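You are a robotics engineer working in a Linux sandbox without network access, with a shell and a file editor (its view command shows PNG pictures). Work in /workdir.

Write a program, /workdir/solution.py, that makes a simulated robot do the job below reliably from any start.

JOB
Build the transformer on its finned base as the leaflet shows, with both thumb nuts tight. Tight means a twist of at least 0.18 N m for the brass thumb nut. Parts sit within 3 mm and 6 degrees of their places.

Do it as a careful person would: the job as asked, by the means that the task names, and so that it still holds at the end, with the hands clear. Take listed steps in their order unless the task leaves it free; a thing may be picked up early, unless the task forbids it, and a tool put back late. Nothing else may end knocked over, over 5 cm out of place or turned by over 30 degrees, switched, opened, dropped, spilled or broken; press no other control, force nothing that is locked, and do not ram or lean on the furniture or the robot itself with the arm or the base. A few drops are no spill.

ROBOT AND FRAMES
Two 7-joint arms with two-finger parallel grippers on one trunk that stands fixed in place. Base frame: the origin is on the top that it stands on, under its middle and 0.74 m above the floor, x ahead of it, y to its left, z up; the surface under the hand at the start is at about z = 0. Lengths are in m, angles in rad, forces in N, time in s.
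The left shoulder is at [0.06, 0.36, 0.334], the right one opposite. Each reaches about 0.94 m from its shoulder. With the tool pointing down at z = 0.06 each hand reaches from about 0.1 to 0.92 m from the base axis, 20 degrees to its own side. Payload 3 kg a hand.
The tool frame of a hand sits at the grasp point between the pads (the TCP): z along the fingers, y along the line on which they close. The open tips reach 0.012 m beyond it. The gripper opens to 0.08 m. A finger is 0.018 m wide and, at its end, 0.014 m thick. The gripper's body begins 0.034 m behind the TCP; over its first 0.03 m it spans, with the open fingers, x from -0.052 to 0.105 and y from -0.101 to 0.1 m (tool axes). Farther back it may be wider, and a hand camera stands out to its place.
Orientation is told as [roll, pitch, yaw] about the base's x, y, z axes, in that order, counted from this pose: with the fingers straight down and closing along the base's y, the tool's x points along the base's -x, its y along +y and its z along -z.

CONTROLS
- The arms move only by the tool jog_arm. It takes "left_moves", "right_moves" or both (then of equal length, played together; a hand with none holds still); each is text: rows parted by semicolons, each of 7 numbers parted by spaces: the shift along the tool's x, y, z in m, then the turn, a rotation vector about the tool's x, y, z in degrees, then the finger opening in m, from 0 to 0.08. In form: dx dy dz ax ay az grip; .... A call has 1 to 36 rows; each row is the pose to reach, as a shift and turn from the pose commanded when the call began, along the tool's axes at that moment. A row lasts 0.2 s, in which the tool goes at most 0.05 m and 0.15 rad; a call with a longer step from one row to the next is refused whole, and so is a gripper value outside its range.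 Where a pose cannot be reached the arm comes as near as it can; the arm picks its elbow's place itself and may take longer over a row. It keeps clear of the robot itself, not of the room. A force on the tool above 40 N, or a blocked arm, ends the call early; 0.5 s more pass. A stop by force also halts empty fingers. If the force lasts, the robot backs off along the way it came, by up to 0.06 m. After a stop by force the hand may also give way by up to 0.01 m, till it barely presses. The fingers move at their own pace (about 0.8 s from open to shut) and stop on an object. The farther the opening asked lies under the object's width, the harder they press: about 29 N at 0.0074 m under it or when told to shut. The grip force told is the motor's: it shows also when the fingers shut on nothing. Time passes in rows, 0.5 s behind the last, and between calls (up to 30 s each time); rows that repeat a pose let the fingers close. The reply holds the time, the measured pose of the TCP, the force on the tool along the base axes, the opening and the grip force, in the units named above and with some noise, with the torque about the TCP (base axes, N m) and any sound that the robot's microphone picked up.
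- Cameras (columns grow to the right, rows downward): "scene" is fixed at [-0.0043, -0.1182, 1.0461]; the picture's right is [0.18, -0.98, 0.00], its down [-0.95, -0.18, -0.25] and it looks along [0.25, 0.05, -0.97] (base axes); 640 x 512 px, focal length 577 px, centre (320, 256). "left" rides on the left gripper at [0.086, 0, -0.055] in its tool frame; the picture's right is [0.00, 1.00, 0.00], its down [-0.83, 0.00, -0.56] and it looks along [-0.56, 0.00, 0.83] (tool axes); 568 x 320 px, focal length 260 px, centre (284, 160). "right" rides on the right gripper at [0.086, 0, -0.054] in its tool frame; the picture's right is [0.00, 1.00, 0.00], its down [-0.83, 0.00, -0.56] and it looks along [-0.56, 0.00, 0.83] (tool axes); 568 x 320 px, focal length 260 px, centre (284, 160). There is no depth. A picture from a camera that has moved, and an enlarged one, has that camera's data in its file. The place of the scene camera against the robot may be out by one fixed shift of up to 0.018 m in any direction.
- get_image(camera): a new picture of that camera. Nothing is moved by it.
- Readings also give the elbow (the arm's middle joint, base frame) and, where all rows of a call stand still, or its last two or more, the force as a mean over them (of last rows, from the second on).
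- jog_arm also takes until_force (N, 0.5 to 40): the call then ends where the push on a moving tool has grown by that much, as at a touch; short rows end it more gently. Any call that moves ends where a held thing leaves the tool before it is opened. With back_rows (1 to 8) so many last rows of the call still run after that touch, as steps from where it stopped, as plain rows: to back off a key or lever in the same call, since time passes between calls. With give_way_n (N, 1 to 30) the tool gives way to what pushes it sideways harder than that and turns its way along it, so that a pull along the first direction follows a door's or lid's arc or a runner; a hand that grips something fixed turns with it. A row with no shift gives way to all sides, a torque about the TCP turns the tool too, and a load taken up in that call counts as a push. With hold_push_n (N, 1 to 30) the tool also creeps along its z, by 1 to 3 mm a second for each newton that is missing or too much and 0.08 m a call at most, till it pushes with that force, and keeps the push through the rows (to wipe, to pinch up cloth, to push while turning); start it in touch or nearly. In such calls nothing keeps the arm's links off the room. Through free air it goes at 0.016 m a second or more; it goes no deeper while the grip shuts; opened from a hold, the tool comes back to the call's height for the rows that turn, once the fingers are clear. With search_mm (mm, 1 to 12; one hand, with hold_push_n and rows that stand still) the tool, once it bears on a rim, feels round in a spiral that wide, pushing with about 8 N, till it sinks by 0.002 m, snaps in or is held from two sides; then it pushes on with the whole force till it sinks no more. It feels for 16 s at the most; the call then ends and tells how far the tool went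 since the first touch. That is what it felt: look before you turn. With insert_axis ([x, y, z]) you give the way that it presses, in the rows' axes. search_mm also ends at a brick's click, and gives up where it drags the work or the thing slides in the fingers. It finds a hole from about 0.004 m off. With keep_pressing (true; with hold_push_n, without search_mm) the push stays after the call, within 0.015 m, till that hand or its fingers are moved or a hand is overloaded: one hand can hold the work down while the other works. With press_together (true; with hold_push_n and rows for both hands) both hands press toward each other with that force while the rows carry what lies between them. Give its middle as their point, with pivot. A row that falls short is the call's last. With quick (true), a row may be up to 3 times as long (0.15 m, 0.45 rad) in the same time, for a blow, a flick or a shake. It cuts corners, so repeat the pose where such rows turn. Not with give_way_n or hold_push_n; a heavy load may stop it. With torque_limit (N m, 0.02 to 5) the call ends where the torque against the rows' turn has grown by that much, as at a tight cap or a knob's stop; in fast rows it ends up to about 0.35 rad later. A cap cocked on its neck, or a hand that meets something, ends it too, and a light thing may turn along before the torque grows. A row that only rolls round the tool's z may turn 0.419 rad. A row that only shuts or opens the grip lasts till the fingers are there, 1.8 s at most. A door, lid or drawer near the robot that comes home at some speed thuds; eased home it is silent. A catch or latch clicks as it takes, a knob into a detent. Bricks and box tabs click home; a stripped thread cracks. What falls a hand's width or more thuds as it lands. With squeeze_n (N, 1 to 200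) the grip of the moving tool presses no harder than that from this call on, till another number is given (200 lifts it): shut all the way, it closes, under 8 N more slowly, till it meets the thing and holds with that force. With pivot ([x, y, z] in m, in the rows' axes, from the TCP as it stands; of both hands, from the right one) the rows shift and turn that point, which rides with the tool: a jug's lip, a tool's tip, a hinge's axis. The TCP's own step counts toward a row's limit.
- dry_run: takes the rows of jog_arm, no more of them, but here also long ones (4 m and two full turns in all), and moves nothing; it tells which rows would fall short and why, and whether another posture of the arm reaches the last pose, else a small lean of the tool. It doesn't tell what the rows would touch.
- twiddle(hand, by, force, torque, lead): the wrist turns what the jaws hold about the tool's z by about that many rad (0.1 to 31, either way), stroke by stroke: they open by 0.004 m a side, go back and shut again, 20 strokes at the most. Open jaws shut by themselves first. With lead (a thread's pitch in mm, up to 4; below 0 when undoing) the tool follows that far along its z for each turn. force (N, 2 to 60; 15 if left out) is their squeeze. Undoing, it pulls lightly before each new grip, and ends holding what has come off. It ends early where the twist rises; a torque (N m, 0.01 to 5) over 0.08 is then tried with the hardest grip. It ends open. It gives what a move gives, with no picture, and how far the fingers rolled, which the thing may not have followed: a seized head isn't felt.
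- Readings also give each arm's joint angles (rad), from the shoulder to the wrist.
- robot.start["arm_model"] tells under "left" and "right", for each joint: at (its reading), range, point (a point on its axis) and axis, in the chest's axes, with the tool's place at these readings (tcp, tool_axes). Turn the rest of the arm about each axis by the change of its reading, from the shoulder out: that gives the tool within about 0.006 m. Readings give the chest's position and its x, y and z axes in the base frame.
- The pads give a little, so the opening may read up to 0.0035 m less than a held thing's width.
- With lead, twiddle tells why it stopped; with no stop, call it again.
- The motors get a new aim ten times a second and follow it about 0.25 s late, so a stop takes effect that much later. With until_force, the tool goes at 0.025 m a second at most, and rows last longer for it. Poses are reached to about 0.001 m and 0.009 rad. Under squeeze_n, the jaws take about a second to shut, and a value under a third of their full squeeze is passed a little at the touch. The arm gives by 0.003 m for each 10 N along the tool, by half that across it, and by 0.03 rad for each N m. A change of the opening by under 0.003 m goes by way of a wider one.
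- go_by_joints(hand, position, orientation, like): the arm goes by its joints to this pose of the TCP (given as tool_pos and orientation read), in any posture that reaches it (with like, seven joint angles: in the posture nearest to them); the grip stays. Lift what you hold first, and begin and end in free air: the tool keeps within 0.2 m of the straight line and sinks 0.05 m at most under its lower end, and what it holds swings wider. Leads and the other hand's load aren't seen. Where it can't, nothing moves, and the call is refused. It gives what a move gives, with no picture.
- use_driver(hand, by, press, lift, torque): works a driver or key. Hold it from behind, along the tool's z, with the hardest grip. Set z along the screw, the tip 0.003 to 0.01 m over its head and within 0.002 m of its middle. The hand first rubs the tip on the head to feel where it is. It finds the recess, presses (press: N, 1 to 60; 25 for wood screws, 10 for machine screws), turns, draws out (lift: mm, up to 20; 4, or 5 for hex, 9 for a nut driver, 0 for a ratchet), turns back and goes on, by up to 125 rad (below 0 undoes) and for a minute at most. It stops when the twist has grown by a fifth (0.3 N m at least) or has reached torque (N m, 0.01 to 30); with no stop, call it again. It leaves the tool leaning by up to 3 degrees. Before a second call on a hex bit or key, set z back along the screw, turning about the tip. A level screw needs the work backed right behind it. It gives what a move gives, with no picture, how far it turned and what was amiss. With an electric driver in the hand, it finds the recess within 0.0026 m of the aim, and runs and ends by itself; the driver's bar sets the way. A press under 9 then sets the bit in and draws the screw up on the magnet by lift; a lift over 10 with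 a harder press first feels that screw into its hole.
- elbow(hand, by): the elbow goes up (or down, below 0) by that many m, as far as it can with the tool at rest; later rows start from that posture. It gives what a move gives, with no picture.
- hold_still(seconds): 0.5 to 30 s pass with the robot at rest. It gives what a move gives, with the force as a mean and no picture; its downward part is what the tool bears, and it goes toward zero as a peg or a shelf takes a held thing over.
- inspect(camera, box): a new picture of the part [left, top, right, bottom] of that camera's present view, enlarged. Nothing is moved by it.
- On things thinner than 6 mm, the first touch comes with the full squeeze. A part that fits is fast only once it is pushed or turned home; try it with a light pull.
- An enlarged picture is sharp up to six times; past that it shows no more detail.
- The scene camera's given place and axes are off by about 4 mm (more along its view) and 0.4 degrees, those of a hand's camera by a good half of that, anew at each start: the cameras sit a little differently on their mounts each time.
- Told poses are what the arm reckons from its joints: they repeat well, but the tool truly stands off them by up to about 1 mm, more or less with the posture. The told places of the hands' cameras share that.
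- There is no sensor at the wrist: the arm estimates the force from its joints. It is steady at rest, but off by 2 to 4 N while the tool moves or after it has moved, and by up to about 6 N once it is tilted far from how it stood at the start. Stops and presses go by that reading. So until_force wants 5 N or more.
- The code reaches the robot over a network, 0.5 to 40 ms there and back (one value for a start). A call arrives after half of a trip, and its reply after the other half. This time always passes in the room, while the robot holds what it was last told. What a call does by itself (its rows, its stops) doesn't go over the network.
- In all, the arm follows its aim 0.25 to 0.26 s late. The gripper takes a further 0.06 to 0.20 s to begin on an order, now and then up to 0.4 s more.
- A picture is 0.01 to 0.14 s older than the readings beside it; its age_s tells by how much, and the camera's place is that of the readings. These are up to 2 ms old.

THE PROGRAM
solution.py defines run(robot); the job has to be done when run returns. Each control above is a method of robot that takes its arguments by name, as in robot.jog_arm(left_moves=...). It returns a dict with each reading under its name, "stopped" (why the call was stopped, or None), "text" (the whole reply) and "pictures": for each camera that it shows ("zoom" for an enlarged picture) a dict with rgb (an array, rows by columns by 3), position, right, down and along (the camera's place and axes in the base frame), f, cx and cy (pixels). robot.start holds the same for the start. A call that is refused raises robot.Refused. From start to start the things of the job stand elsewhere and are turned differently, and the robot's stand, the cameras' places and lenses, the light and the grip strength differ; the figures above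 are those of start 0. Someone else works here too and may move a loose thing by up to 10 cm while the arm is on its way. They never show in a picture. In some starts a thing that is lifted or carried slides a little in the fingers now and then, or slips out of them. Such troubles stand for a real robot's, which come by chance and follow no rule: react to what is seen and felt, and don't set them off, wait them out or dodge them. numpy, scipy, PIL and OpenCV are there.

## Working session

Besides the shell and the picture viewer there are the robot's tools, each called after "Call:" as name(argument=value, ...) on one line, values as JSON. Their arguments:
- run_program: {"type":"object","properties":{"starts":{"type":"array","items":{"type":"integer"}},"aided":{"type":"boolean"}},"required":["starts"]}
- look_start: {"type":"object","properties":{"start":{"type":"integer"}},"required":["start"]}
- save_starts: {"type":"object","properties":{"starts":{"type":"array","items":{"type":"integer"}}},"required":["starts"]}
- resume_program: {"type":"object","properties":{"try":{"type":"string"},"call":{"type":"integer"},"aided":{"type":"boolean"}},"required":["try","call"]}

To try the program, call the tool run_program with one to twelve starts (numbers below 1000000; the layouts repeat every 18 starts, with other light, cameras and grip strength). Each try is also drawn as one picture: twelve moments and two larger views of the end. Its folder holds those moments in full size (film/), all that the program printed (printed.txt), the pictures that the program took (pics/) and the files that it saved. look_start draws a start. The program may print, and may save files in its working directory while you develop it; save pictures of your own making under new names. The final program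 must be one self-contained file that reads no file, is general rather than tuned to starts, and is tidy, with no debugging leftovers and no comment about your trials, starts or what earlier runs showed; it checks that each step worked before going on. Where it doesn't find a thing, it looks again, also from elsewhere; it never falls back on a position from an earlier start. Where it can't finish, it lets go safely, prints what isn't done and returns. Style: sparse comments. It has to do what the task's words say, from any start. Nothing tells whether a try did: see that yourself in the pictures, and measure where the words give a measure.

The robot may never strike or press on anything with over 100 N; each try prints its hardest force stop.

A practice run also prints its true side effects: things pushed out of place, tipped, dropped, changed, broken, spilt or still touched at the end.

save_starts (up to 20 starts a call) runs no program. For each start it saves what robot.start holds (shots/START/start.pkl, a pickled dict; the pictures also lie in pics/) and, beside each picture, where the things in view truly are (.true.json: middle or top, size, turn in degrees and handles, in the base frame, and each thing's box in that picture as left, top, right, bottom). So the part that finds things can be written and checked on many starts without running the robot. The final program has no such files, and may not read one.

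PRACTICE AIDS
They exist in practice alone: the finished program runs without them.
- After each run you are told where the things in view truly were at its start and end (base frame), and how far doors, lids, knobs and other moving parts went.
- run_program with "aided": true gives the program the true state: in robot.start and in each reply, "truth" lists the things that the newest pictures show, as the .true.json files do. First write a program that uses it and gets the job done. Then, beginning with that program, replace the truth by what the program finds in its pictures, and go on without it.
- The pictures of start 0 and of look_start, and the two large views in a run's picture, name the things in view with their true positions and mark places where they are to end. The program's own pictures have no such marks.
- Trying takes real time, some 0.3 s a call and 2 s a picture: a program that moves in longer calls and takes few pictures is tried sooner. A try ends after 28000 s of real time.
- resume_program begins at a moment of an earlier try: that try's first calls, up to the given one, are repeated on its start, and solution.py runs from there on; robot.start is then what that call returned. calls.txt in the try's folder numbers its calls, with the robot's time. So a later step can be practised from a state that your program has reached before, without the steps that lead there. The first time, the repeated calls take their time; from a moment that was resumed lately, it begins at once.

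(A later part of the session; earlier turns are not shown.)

```bash
cd /workdir && ls -la . src my | head -100 && wc -l src/*.py && cat mk.sh
```

```text
.:
total 120
drwxr-xr-x 10 agent agent  4096 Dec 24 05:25 .
drwxr-xr-x 22 root  root   4096 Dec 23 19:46 ..
drwxr-xr-x  3 agent agent  4096 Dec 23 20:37 data
-rwxr-xr-x  1 agent agent   167 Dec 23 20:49 mk.sh
drwxr-xr-x  2 agent agent  4096 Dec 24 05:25 my
-rwxr-xr-x  1 agent agent   201 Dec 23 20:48 ov.sh
drwxr-xr-x  2 agent agent  4096 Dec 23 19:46 pics
drwxr-xr-x 47 agent agent  4096 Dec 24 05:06 runs
drwxr-xr-x 20 agent agent  4096 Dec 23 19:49 shots
-rw-r--r--  1 agent agent 70815 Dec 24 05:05 solution.py
drwxr-xr-x  2 agent agent  4096 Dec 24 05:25 src
drwxr-xr-x  2 agent agent  4096 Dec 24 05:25 src_old1
drwxr-xr-x  3 agent agent  4096 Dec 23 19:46 start0

my:
total 10644
drwxr-xr-x  2 agent agent    4096 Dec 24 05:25 .
drwxr-xr-x 10 agent agent    4096 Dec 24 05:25 ..
-rw-r--r--  1 agent agent 1256699 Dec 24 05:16 a.png
-rw-r--r--  1 agent agent  987922 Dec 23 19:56 b.png
-rw-r--r--  1 agent agent    6614 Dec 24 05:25 dev.py
-rw-r--r--  1 agent agent    2114 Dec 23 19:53 devlib.py
-rw-r--r--  1 agent agent    1317 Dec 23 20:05 k1.py
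-rw-r--r--  1 agent agent    1179 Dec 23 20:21 k2.py
-rw-r--r--  1 agent agent     870 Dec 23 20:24 k3.py
-rw-r--r--  1 agent agent    1043 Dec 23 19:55 m1.py
-rw-r--r--  1 agent agent    1745 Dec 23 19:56 m2.py
-rw-r--r--  1 agent agent     842 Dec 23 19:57 m3.py
-rw-r--r--  1 agent agent     819 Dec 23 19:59 m4.py
-rw-r--r--  1 agent agent    1691 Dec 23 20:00 m5.py
-rw-r--r--  1 agent agent    1970 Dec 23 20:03 m6.py
-rw-r--r--  1 agent agent    3441 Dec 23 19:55 meas.py
-rw-r--r--  1 agent agent     729 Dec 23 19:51 mont.py
-rw-r--r--  1 agent agent 2780611 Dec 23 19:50 ov0.png
-rw-r--r--  1 agent agent 2810224 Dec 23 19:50 ov1.png
-rw-r--r--  1 agent agent 2911682 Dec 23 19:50 ov2.png
-rw-r--r--  1 agent agent     344 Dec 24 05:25 p1.py
-rw-r--r--  1 agent agent     696 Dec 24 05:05 p2.py
-rw-r--r--  1 agent agent    1242 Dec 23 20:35 p_survey.py
-rw-r--r--  1 agent agent     851 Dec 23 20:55 replay.py
-rw-r--r--  1 agent agent     360 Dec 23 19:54 showlog.py
-rw-r--r--  1 agent agent     795 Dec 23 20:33 t1.py
-rw-r--r--  1 agent agent    1636 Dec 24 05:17 t10.py
-rw-r--r--  1 agent agent    1689 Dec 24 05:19 t11.py
-rw-r--r--  1 agent agent     440 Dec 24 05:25 t12.py
-rw-r--r--  1 agent agent     312 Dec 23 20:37 t2.py
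-rw-r--r--  1 agent agent    1546 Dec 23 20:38 t3.py
-rw-r--r--  1 agent agent    1910 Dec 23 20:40 t4.py
-rw-r--r--  1 agent agent    1845 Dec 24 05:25 t5.py
-rw-r--r--  1 agent agent    1152 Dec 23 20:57 t6.py
-rw-r--r--  1 agent agent     852 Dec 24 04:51 t7.py
-rw-r--r--  1 agent agent    1047 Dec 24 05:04 t8.py
-rw-r--r--  1 agent agent     999 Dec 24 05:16 t9.py
-rw-r--r--  1 agent agent    2167 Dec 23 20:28 v1.py
-rw-r--r--  1 agent agent     618 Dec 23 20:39 v2.py

src:
total 92
drwxr-xr-x  2 agent agent  4096 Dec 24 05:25 .
drwxr-xr-x 10 agent agent  4096 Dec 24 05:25 ..
-rw-r--r--  1 agent agent  9265 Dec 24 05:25 a_kin.py
-rw-r--r--  1 agent agent 13688 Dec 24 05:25 b_vis.py
-rw-r--r--  1 agent agent 10635 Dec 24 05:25 c_mot.py
-rw-r--r--  1 agent agent  7634 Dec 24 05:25 d_find.py
-rw-r--r--  1 agent agent  8809 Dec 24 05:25 e_cell.py
-rw-r--r--  1 agent agent 10497 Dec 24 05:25 f_plan.py
-rw-r--r--  1 agent agent 11594 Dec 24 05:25 g_job.py
  219 src/a_kin.py
  267 src/b_vis.py
  227 src/c_mot.py
  146 src/d_find.py
  173 src/e_cell.py
  205 src/f_plan.py
  262 src/g_job.py
 1499 total
#!/bin/bash
cd /workdir; cat src/[a-z]_*.py "$@" > solution.py; python3 -m py_compile solution.py && python3 -c "import solution"; rm -rf dev.txt fits.pkl __pycache__
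```

```bash
cd /workdir && cat src/a_kin.py src/b_vis.py
```

```text
"""Builds the transformer: lower core, yellow coil, blue coil, upper core, clamp bar, two thumb nuts."""
import cv2
import numpy as np
from scipy.linalg import block_diag
from scipy.sparse.csgraph import dijkstra
from scipy.spatial.transform import Rotation

PI = np.pi
UP = np.array([0.0, 0.0, 1.0])
TOOL_DOWN = np.diag([-1.0, 1.0, -1.0])
CAMERA_AT = np.array([0.0858, 0.0, -0.055])
CAMERA_AXES = np.array([[0, 1, 0], [-0.8271, 0, -0.5621], [-0.5621, 0, 0.8271]]).T


class Trouble(Exception):
    """A step that did not work out."""


# ---------------------------------------------------------------- geometry

def unit(v):
    return v / np.maximum(np.linalg.norm(v, axis=-1, keepdims=True), 1e-12)


def dot(a, b):
    return np.sum(a * b, axis=-1)


def turn(vector):
    return Rotation.from_rotvec(vector).as_matrix()


def pose(R=np.eye(3), p=(0, 0, 0)):
    T = np.eye(4)
    T[:3, :3], T[:3, 3] = R, p
    return T


def shift(x=0.0, y=0.0, z=0.0):
    return pose(p=(x, y, z))


def spin(x=0.0, y=0.0, z=0.0):
    return pose(turn([x, y, z]))


def flat(x, y, yaw, z=0.0):
    return pose(turn([0, 0, yaw]), (x, y, z))


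def inv(T):
    return pose(T[:3, :3].T, -T[:3, :3].T @ T[:3, 3])


def apply(T, points):
    return np.asarray(points) @ T[:3, :3].T + T[:3, 3]


def rotvec(T):
    return Rotation.from_matrix(T[:3, :3]).as_rotvec()


def righting(v):
    """The rotation vector that sets a direction upright."""
    return unit(np.cross(v, UP)) * np.arccos(np.clip(v[2], -1, 1))


def tool_pose(point, yaw, pitch=0.0, roll=0.0):
    """Tool at a point. A positive pitch raises the camera's side; roll leans it along the closing line."""
    return pose(turn([0, 0, yaw]) @ TOOL_DOWN, point) @ spin(y=pitch) @ spin(x=roll)


def box(T, lo, hi):
    lo, hi = np.array(lo, float), np.array(hi, float)
    return T @ shift(*(lo + hi) / 2), (hi - lo) / 2


def box_distance(points, boxes):
    best = np.full(points.shape[:-1], 1.0)
    for T, half in boxes:
        d = np.abs((points - T[:3, 3]) @ T[:3, :3]) - half
        outside = np.maximum(d, 0)
        best = np.minimum(best, np.sqrt(dot(outside, outside)) + np.minimum(d.max(-1), 0))
    return best


# ---------------------------------------------------------------- arm model

UPPER_ARM, FOREARM, ELBOW_OFFSET, WRIST_OFFSET, HAND_LENGTH = 0.316, 0.384, 0.0825, 0.088, 0.207
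LINKS = [(0, 0, 0), (0, 0, -1), (0, UPPER_ARM, 1), (ELBOW_OFFSET, 0, 1), (-ELBOW_OFFSET, FOREARM, -1),
         (0, 0, 1), (WRIST_OFFSET, 0, 1)]
# link (-1 is the foot), centre and radius
ARM_BALLS = np.array([
    (-1, 0, 0, -.32, .078), (-1, 0, 0, -.28, .068), (-1, 0, 0, -.23, .062), (-1, -.08, .04, -.31, .06),
    (-1, -.08, -.04, -.31, .06), (-1, -.07, 0, -.26, .06),
    (0, 0, 0, -.17, .058), (0, 0, -.005, -.12, .058), (0, 0, -.045, -.07, .056), (0, 0, -.075, 0, .058),
    (0, 0, -.025, 0, .06),
    (1, 0, 0, .025, .06), (1, 0, 0, .075, .058), (1, 0, -.07, .045, .056), (1, 0, -.12, 0, .057), (1, 0, -.17, 0, .057),
    (2, 0, 0, -.1, .058), (2, .035, .02, -.05, .055), (2, .08, .06, 0, .054), (2, .08, .02, 0, .054),
    (3, 0, 0, .02, .054), (3, 0, 0, .06, .054), (3, -.05, .04, .025, .055), (3, -.08, .095, 0, .056),
    (4, 0, 0, -.23, .055), (4, 0, .045, -.18, .045), (4, 0, .075, -.13, .032), (4, 0, .087, -.08, .032),
    (4, 0, .082, 0, .05), (4, 0, .03, 0, .05),
    (5, 0, 0, .0, .05), (5, .045, 0, 0, .045), (5, .088, .038, 0, .046), (5, .088, -.015, 0, .046),
    (6, 0, 0, .07, .046)])
ARM_LINK = ARM_BALLS[:, 0].astype(int)
HAND_BALLS = np.array(
    [(0, y, -.054, .022) for y in np.linspace(-.081, .081, 9)]
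    + [(0, y, -.085, .026) for y in np.linspace(-.076, .076, 7)]
    + [(-.04, y, z, .014) for y in (-.007, .007) for z in (-.055, -.072)]
    + [(.045, 0, -.082, .012), (.065, 0, -.073, .012), (.092, 0, -.06, .023)])


def hand_balls(opening):
    """The gripper as balls (x, y, z, radius) in the tool's frame; the last twelve are the fingers."""
    half = opening / 2
    fingers = [(x, s * (half + y), z, r) for s in (-1, 1) for x in (-.003, .003)
               for y, z, r in ((.007, -.008, .008), (.007, .005, .007), (.017, -.024, .009))]
    return np.vstack([HAND_BALLS, fingers])


class Kinematics:
    def __init__(self, start, side):
        model = start['arm_model'][side]
        self.mirror = 1.0 if side == 'right' else -1.0
        self.shoulder = np.array(start['chest position']) + model['point'][1]
        self.low, self.high = np.array(model['range']).T
        self.sign = np.array([self.mirror, 1, self.mirror, -1, self.mirror, -1, self.mirror])
        self.zero = np.array([0, 0, 0, 0, 0, PI, 0])

    def frames(self, q):
        """Axes and origins of the foot, the seven links and the tool, for rows of joint readings."""
        angles = np.atleast_2d(q) * self.sign + self.zero
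        n = len(angles)
        x, y, z = (np.tile(e, (n, 1)) for e in np.eye(3))
        p = np.tile(self.shoulder, (n, 1))
        axes, origins = [np.stack([x, y, z], -1)], [p]
        for (a, d, twist), angle in zip(LINKS, angles.T):
            p = p + a * x
            if twist:
                y, z = twist * z, -twist * y
            c, s = np.cos(angle)[:, None], np.sin(angle)[:, None]
            x, y = c * x + s * y, c * y - s * x
            p = p + d * z
            axes.append(np.stack([x, y, z], -1))
            origins.append(p)
        axes.append(np.stack([-x, -y, z], -1))
        origins.append(p + HAND_LENGTH * z)
        return np.stack(axes, 1), np.stack(origins, 1)

    def tool(self, q):
        R, p = self.frames(q)
        return pose(R[0, -1], p[0, -1])

    def balls(self, q, carried):
        """Centres and radii of the arm's balls, followed by the given ones that ride with the tool."""
        R, p = self.frames(q)
        link = np.r_[ARM_LINK + 1, np.full(len(carried), 8)]
        local = np.vstack([ARM_BALLS[:, 1:], carried])
        return np.einsum('nbij,bj->nbi', R[:, link], local[:, :3]) + p[:, link], local[:, 3]

    def postures(self, T, count=72):
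        """Joint readings that give the pose, sampled over the last joint's range."""
        last = np.linspace(self.low[6] + .03, self.high[6] - .03, count) * self.mirror
        x6 = -np.cos(last)[:, None] * T[:3, 0] + np.sin(last)[:, None] * T[:3, 1]
        z6 = np.cross(T[:3, 2], x6)
        reach = T[:3, 3] - HAND_LENGTH * T[:3, 2] - WRIST_OFFSET * x6 - self.shoulder
        distance, w = np.linalg.norm(reach, axis=1), unit(reach)
        e = ELBOW_OFFSET
        a, b = UPPER_ARM * FOREARM - e * e, -e * (UPPER_ARM + FOREARM)
        found = []
        with np.errstate(invalid='ignore', divide='ignore'):
            bend = (distance ** 2 - UPPER_ARM ** 2 - FOREARM ** 2 - 2 * e * e) / (2 * np.hypot(a, b))
            q4 = np.arctan2(b, a) - np.arccos(bend)
            c, s = np.cos(q4)[:, None], np.sin(q4)[:, None]
            wx = (e - e * c - FOREARM * s) / distance[:, None]
            wz = (UPPER_ARM - e * s + FOREARM * c) / distance[:, None]
            along = dot(w, z6)[:, None]
            e1 = unit(z6 - along * w)
            k = (c * wz - s * wx) / (s * wz + c * wx) * along / np.sqrt(1 - along ** 2)
            for swing in (1, -1):
                n = k * e1 + swing * np.sqrt(1 - k * k) * np.cross(w, e1)
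                x3, z3 = wx * w + wz * n, wz * w - wx * n
                x4, z5 = c * x3 + s * z3, c * z3 - s * x3
                x5 = np.cross(z5, z6)
                q5 = np.arctan2(-dot(x5, np.cross(x4, z5)), dot(x5, x4))
                q6 = np.arctan2(dot(x6, z5), dot(x6, x5))
                for lean in (1, -1):
                    q1, q2 = np.arctan2(lean * z3[:, 1], lean * z3[:, 0]), lean * np.arccos(z3[:, 2])
                    x2 = np.c_[np.cos(q1) * np.cos(q2), np.sin(q1) * np.cos(q2), -np.sin(q2)]
                    q3 = np.arctan2(x3[:, 1] * np.cos(q1) - x3[:, 0] * np.sin(q1), dot(x3, x2))
                    found.append(np.c_[q1, q2, q3, q4, q5, (q6 + 1) % (2 * PI) - 1, last])
            q = (np.vstack(found) - self.zero) * self.sign
            return q[self.slack(q) > .025]

    def slack(self, q):
        return np.minimum(q - self.low, self.high - q).min(-1)


POST = [box(np.eye(4), (-.11, -.028, .07), (.085, .028, .105)), box(np.eye(4), (-.045, -.045, 0), (.045, .045, .07)),
        box(np.eye(4), (-.022, -.022, 0), (.022, .022, 1.0))]


def ball_gap(a, ra, b, rb):
    d2 = dot(a, a)[..., :, None] + dot(b, b)[..., None, :] - 2 * a @ np.swapaxes(b, -1, -2)
    return (np.sqrt(np.maximum(d2, 0)) - ra[:, None] - rb).min((-1, -2))


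def body_gap(centres, radii, other):
    """Spare distance of an arm (rows of balls) from itself, the post and the other arm."""
    link = np.r_[ARM_LINK, np.full(len(radii) - len(ARM_LINK), 7)]
    forearm = np.zeros(len(link), bool)
    forearm[np.flatnonzero(link == 4)[:3]] = True
    pairs = [(link >= 4, link == -1, .04), (link >= 4, link == 0, .03), (link >= 5, link == 1, .028),
             (link == 7, forearm, .025)]
    gaps = [ball_gap(centres[:, a], radii[a], centres[:, b], radii[b]) - margin for a, b, margin in pairs]
    moving = link >= 1
    gaps.append((box_distance(centres[:, moving], POST) - radii[moving]).min(1) - .004)
    gaps.append(ball_gap(centres[:, moving], radii[moving], *other) - .047)
    return np.min(gaps, 0)


# ---------------------------------------------------------------- the parts

PLATE_TOP, FRAME_TOP, STUD_TOP, STUDS = 0.026, 0.0327, 0.109, (0.047, -0.047)
CORE_HEIGHT, YOKE = 0.0325, 0.0099
NUT_HEIGHT, THREAD = 0.016, 0.001
EYE, OVER, ON_SIDE, ON_END = np.eye(4), spin(x=PI), spin(x=PI / 2), spin(y=PI / 2)
SIGNS = np.array([(x, y, z) for x in (-1, 1) for y in (-1, 1) for z in (-1, 1)])


def ring(outer, inner, z0, z1):
    (a, b), (c, d) = outer, inner
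    return [((-a, -b, z0), (a, -d, z1)), ((-a, d, z0), (a, b, z1)), ((-a, -d, z0), (-c, d, z1)), ((c, -d, z0), (a, d, z1))]


def block_edges(blocks, hidden=(), chamfer=0.0, bevelled=()):
    """Edge points of some blocks as rows: point, direction, the normals of the two faces, chamfer."""
    solids, rows = [box(EYE, lo, hi) for lo, hi in (*blocks, *hidden)], []
    for lo, hi in np.array(blocks):
        for along, i, j in ((0, 1, 2), (1, 0, 2), (2, 0, 1)):
            count = int((hi[along] - lo[along]) / .002)
            for si, sj in ((-1, -1), (-1, 1), (1, -1), (1, 1)):
                t, n1, n2 = np.eye(3)[along], si * np.eye(3)[i], sj * np.eye(3)[j]
                p = np.tile(np.where(n1 + n2 > 0, hi, lo), (count, 1))
                p[:, along] = np.linspace(lo[along], hi[along], 2 * count + 1)[1::2]
                free = np.minimum(*(box_distance(p + 2e-4 * side, solids) for side in (n1 - n2, n2 - n1))) > 0
                bevel = chamfer * np.isin(p[:, 2], bevelled)
                rows.append(np.c_[p, np.tile(np.r_[t, n1, n2], (count, 1)), bevel][free])
    return np.vstack(rows)


def rim_edges(x, y, z, chamfer=0.0):
    rows = block_edges([((-x, -y, z - .001), (x, y, z))], (), chamfer, [z])
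    return rows[rows[:, 2] == z]


def circle_edges(x, z, radius, outward, face):
    a = np.linspace(0, 2 * PI, int(max(14, radius * 6000)), endpoint=False)
    out = np.c_[np.cos(a), np.sin(a), 0 * a]
    return np.c_[out * radius + [x, 0, z], np.cross(UP, out), out * outward, out * 0 + UP * face, 0 * a]


class Shape:
    """A part as blocks, edges and upright rods, with its origin in the middle of its underside."""

    def __init__(self, name, colour, blocks, edges, rods=(), rests=(), folds=2, reversible=False):
        self.name, self.colour, self.edges, self.rods, self.round = name, colour, np.vstack(edges), rods, folds > 2
        self.solids = [box(EYE, lo, hi) for lo, hi in blocks]
        self.points = np.vstack([apply(T, SIGNS * half) for T, half in self.solids])
        low, high = self.points.min(0), self.points.max(0)
        self.middle, self.size = (low + high) / 2, high - low
        self.corners = self.middle + SIGNS * self.size / 2
        centred = shift(*-self.middle)
        self.rests = [self.grounded(R @ centred) for R in (EYE, *rests)]
        self.symmetries = [inv(centred) @ spin(z=2 * PI * k / folds) @ R @ centred
                           for R in (EYE, OVER)[:1 + reversible] for k in range(folds)]

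    def grounded(self, T):
        return shift(z=-apply(T, self.points)[:, 2].min()) @ T

    def outline(self, eye):
        """Points, directions and vagueness of the edges that face an eye given in the part's own frame."""
        p, t, n1, n2, chamfer = np.split(self.edges, [3, 6, 9, 12], axis=1)
        a, b = dot(eye - p, n1)[:, None], dot(eye - p, n2)[:, None]
        both = (a > 0) & (b > 0)
        p = p - chamfer * np.where(both, (n1 + n2) / 2, np.where((a > 0) == (a + b > 0), n1, n2))
        facing = ((a > 0) | (b > 0))[:, 0]
        points, directions, vague = [p[facing]], [t[facing]], (.7 * chamfer * both)[facing, 0]
        for x, radius, z0, z1 in self.rods:
            offset = (eye - [x, 0, 0]) * [1, 1, 0]
            k = min(radius / max(np.linalg.norm(offset), 1e-6), 1.0)
            z = np.arange(z0, z1, .002)[:, None] * UP
            for side in (-1, 1):
                points.append(z + [x, 0, 0] + radius * (k * unit(offset) + side * np.sqrt(1 - k * k) * np.cross(UP, unit(offset))))
                directions.append(z * 0 + UP)
        points = np.vstack(points)
        return points, np.vstack(directions), np.pad(vague, (0, len(points) - len(vague)))

    def boxes(self, T):
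        return [(T @ S, half) for S, half in self.solids]

    def hull(self, T):
        return T @ shift(*self.middle), self.size / 2

    def balls(self, T):
        counts = np.ceil(self.size / .018).astype(int)
        steps = self.size / counts
        centres = self.middle - self.size / 2 + (np.array(list(np.ndindex(*counts))) + .5) * steps
        return np.c_[apply(T, centres), np.full(len(centres), np.linalg.norm(steps) / 2.4)]


def core_shape():
    legs = ((-.03257, -.0225), (-.0098, .0098), (.0225, .03257))
    blocks = [((-.03257, -.0135, 0), (.03257, .0135, YOKE))] + [((a, -.0135, YOKE), (b, .0135, CORE_HEIGHT)) for a, b in legs]
    return Shape('core', 'grey', blocks, [block_edges(blocks, (), .001, [CORE_HEIGHT])], rests=(OVER, ON_SIDE, ON_END))


def coil_shape(colour, height):
    flange, hole, thick = (.02157, .0262), (.0102, .0139), .0012
    flanges = ring(flange, hole, height - thick, height) + ring(flange, hole, 0, thick)
    winding = ring((.0205, .025), hole, thick, height - thick)
    return Shape(colour + ' coil', colour, flanges + winding, [block_edges(flanges, winding)], rests=(ON_SIDE, ON_END), reversible=True)


def bar_shape():
    blocks = [((-.059, -.01, 0), (.059, .01, .01))]
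    holes = [circle_edges(x, z, .0037, -1, face) for x in STUDS for z, face in ((0, -1), (.01, 1))]
    return Shape('clamp bar', 'red', blocks, [block_edges(blocks, (), .0008, [0, .01])] + holes, rests=(ON_SIDE,), reversible=True)


def nut_shape():
    blocks = [((-x, -y, z0), (x, y, z1)) for x, y, z0, z1 in (
        (.009, .009, .0055, NUT_HEIGHT), (.013, .004, .0055, .0145), (.004, .013, .0055, .0145), (.005, .005, 0, .0055))]
    circles = [circle_edges(0, z, radius, 0, face) for z, radius, face in (
        (NUT_HEIGHT, .0118, 1), (NUT_HEIGHT, .0032, 1), (.0055, .0118, -1), (0, .007, -1), (0, .0032, -1))]
    return Shape('nut', 'brass', blocks, circles, [(0, .013, .007, .015)], (OVER, ON_SIDE, spin(x=.75)), folds=12)


def base_shape():
    blocks = ([((-.069, -.044, 0), (.069, .044, PLATE_TOP))] + ring((.036, .017), (.0329, .0139), PLATE_TOP, FRAME_TOP)
              + [((x - .0019, -.0019, PLATE_TOP), (x + .0019, .0019, STUD_TOP)) for x in STUDS])
    edges = [rim_edges(.07, .0448, PLATE_TOP, .0014), rim_edges(.036, .017, PLATE_TOP), rim_edges(.036, .017, FRAME_TOP),
             rim_edges(.0329, .0139, PLATE_TOP)] + [circle_edges(x, STUD_TOP, .0021, 0, 1) for x in STUDS]
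    return Shape('base', 'any', blocks, edges, [(x, *rod) for x in STUDS for rod in ((.0028, .036, .092), (.003, .094, .108))])


CORE, YELLOW, BLUE = core_shape(), coil_shape('yellow', .017), coil_shape('blue', .027)
BAR, NUT, BASE = bar_shape(), nut_shape(), base_shape()


# ---------------------------------------------------------------- vision

def finger_boxes(T, opening):
    half = opening / 2
    spans = (((-.0105, half - .001, -.01), (.0105, half + .0155, .0135)), ((-.012, half + .002, -.04), (.012, half + .028, -.006)))
    return [box(T @ spin(z=a), lo, hi) for a in (0, PI) for lo, hi in spans]


def blocked(points, eye, boxes):
    hit = np.zeros(len(points), bool)
    for T, half in boxes:
        p = (points - T[:3, 3]) @ T[:3, :3]
        d = (eye - T[:3, 3]) @ T[:3, :3] - p
        d[np.abs(d) < 1e-12] = 1e-12
        half = np.maximum(half - 1.5e-4, 0)
        a, b = (-half - p) / d, (half - p) / d
        enter, leave = np.minimum(a, b).max(1), np.maximum(a, b).min(1)
        hit |= (leave > np.maximum(enter, .0015 / np.linalg.norm(d, axis=1))) & (enter < 1)
    return hit


class View:
    """A picture with the pose of the tool that carries its camera (or of a fixed camera) and that camera's mount."""

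    def __init__(self, picture, holder, mount=EYE, screens=()):
        self.rgb = picture['rgb']
        self.image = cv2.GaussianBlur(self.rgb.astype(np.float32), (0, 0), .7)
        self.light = cv2.GaussianBlur(255 * (self.rgb.astype(np.float32) / 255) ** 2.2, (0, 0), .7)
        self.f, self.centre = picture['f'], np.array([picture['cx'], picture['cy']]) - .5
        self.holder, self.camera, self.screens = holder, holder @ mount, list(screens)
        self.limit = np.array(self.rgb.shape[1::-1]) - 1

    @property
    def eye(self):
        return self.camera[:3, 3]

    def project(self, points, camera=None):
        camera = self.camera if camera is None else camera
        q = (points - camera[:3, 3]) @ camera[:3, :3]
        return self.centre + self.f * q[..., :2] / np.maximum(q[..., 2:], 1e-3)

    def inside(self, uv, border=2):
        return ((uv > border) & (uv < self.limit - border)).all(-1)

    def ground(self, uv, z):
        """Where the rays through pixels meet the level z."""
        q = (np.asarray(uv) - self.centre) / self.f
        rays = np.concatenate([q, np.ones_like(q[..., :1])], -1) @ self.camera[:3, :3].T
        return self.eye + rays * (z - self.eye[2]) / np.minimum(rays[..., 2:], -1e-3)

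    def pixels_per_m(self, point):
        return self.f / max((point - self.eye) @ self.camera[:3, 2], .02)

    def edges(self, shape, T, screens=()):
        """The part's edge points that this view shows: own coordinates, pixels, normals and vagueness."""
        p, t, vague = shape.outline(apply(inv(T), self.eye))
        world = apply(T, p)
        uv = self.project(world)
        along = self.project(apply(T, p + 1e-4 * t)) - uv
        keep = self.inside(uv) & (np.linalg.norm(along, axis=1) > 2.5e-5 * self.pixels_per_m(T[:3, 3]))
        keep[keep] = ~blocked(world[keep], self.eye, shape.boxes(T) + list(screens) + self.screens)
        along = unit(along[keep])
        return p[keep], uv[keep], np.c_[-along[:, 1], along[:, 0]], vague[keep]

    def find_edges(self, uv, normals, reach):
        """Offsets along the normals to the likeliest edge within reach (pixels), and its strength."""
        most = np.max(reach)
        step = max(.5, most / 14)
        image = self.light if step <= .7 else cv2.GaussianBlur(self.light, (0, 0), step * .8)
        s = np.arange(-np.ceil(most / step) - 2, np.ceil(most / step) + 2.5) * step
        profile = 0
        for k in (-3, 0, 3):
            g = (uv + k * step * normals[:, ::-1] * [1, -1])[:, None] + s[:, None] * normals[:, None]
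            profile = profile + cv2.remap(image, g.astype(np.float32), None, cv2.INTER_LINEAR, borderMode=cv2.BORDER_REPLICATE) / 3
        slope = np.linalg.norm(profile[:, 2:] - profile[:, :-2], axis=2)
        slope *= (100 / (profile.mean((1, 2))[:, None] + 4)) ** .7
        middle, s = slope[:, 1:-1], s[2:-2]
        peak = (middle >= slope[:, :-2]) & (middle > slope[:, 2:])
        far = np.abs(s) / np.reshape(reach, (-1, 1))
        merit = peak * (far < 1.1) * (np.minimum(middle, 22) + .08 * middle) * np.exp(-far ** 2)
        i, k = np.arange(len(uv)), merit.argmax(1)
        a, b, c = slope[i, k], slope[i, k + 1], slope[i, k + 2]
        return s[k] + step * np.clip(.5 * (a - c) / np.minimum(a - 2 * b + c, -1e-6), -1, 1), b * (merit.max(1) > 0)


def nudge(T, d, centre=np.zeros(3)):
    """The pose shifted by d[:3] and turned by d[3:] about a point, all in its own axes."""
    R = turn(d[3:6])
    return T @ pose(R, d[:3] + centre - R @ centre)


def play(shifts, turns, axes=EYE):
    """The stiffness of a pose that is known to so much along and about some axes, for a part that has the given pose in them."""
    return block_diag(*(axes[:3, :3].T * np.broadcast_to(s, 3) ** -2.0 @ axes[:3, :3] for s in (shifts, turns)))


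def fit(views, shape, T, stiffness, screens=(), reach=.003):
    """Fits a part's pose to the edges in some views; twelve rows of stiffness free the camera's mount too.

    Returns the pose, the share of the edge points that the pictures bear out, and the mount's change.
    """
    prior, x, free = T, np.zeros(12), len(stiffness)
    cameras = [v.camera for v in views]
    share = 0.0
    for scale in (1, .7, .5, .35, .25, .18, .12, .1, .1):
        data, agree = [], []
        for view, camera in zip(views, cameras):
            view.camera = nudge(camera, x[6:])
            p, uv, normals, vague = view.edges(shape, nudge(prior, x, shape.middle), screens)
            if len(p) < 12:
                continue
            density = view.pixels_per_m(T[:3, 3])
            span = max(2.0, max(scale * reach, .0004) * density)
            offset, strength = view.find_edges(uv, normals, span + vague * density)
            weight = np.clip((strength - 3) / 12, 0, 1) * min(1, 60 / len(p))
            data.append((view, camera, p, uv + offset[:, None] * normals, normals, weight, max(.35, span / 5) + 2 * vague * density))
            agree.append((strength > 4.5) & (np.abs(offset) < max(.9, .0003 * density) + vague * density))
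        if not data:
            break
        share = np.concatenate(agree).mean()

        def misses(y):
            P = nudge(prior, y, shape.middle)
            return np.concatenate([dot(v.project(apply(P, p), nudge(c, y[6:])) - uv, n) / s for v, c, p, uv, n, _, s in data])

        weight = np.concatenate([d[5] for d in data])
        r = misses(x)
        J = np.array([misses(x + 1e-6 * e) - r for e in np.eye(12)[:free]]).T / 1e-6
        step = np.zeros(free)
        for _ in range(6):
            w = weight / (1 + (r + J @ step) ** 2)
            step = -np.linalg.solve(J.T @ (w[:, None] * J) + stiffness, J.T @ (w * r) + stiffness @ x[:free])
        x[:free] += step
    for view, camera in zip(views, cameras):
        view.camera = camera
    return nudge(prior, x, shape.middle), share, nudge(EYE, x[6:])
```

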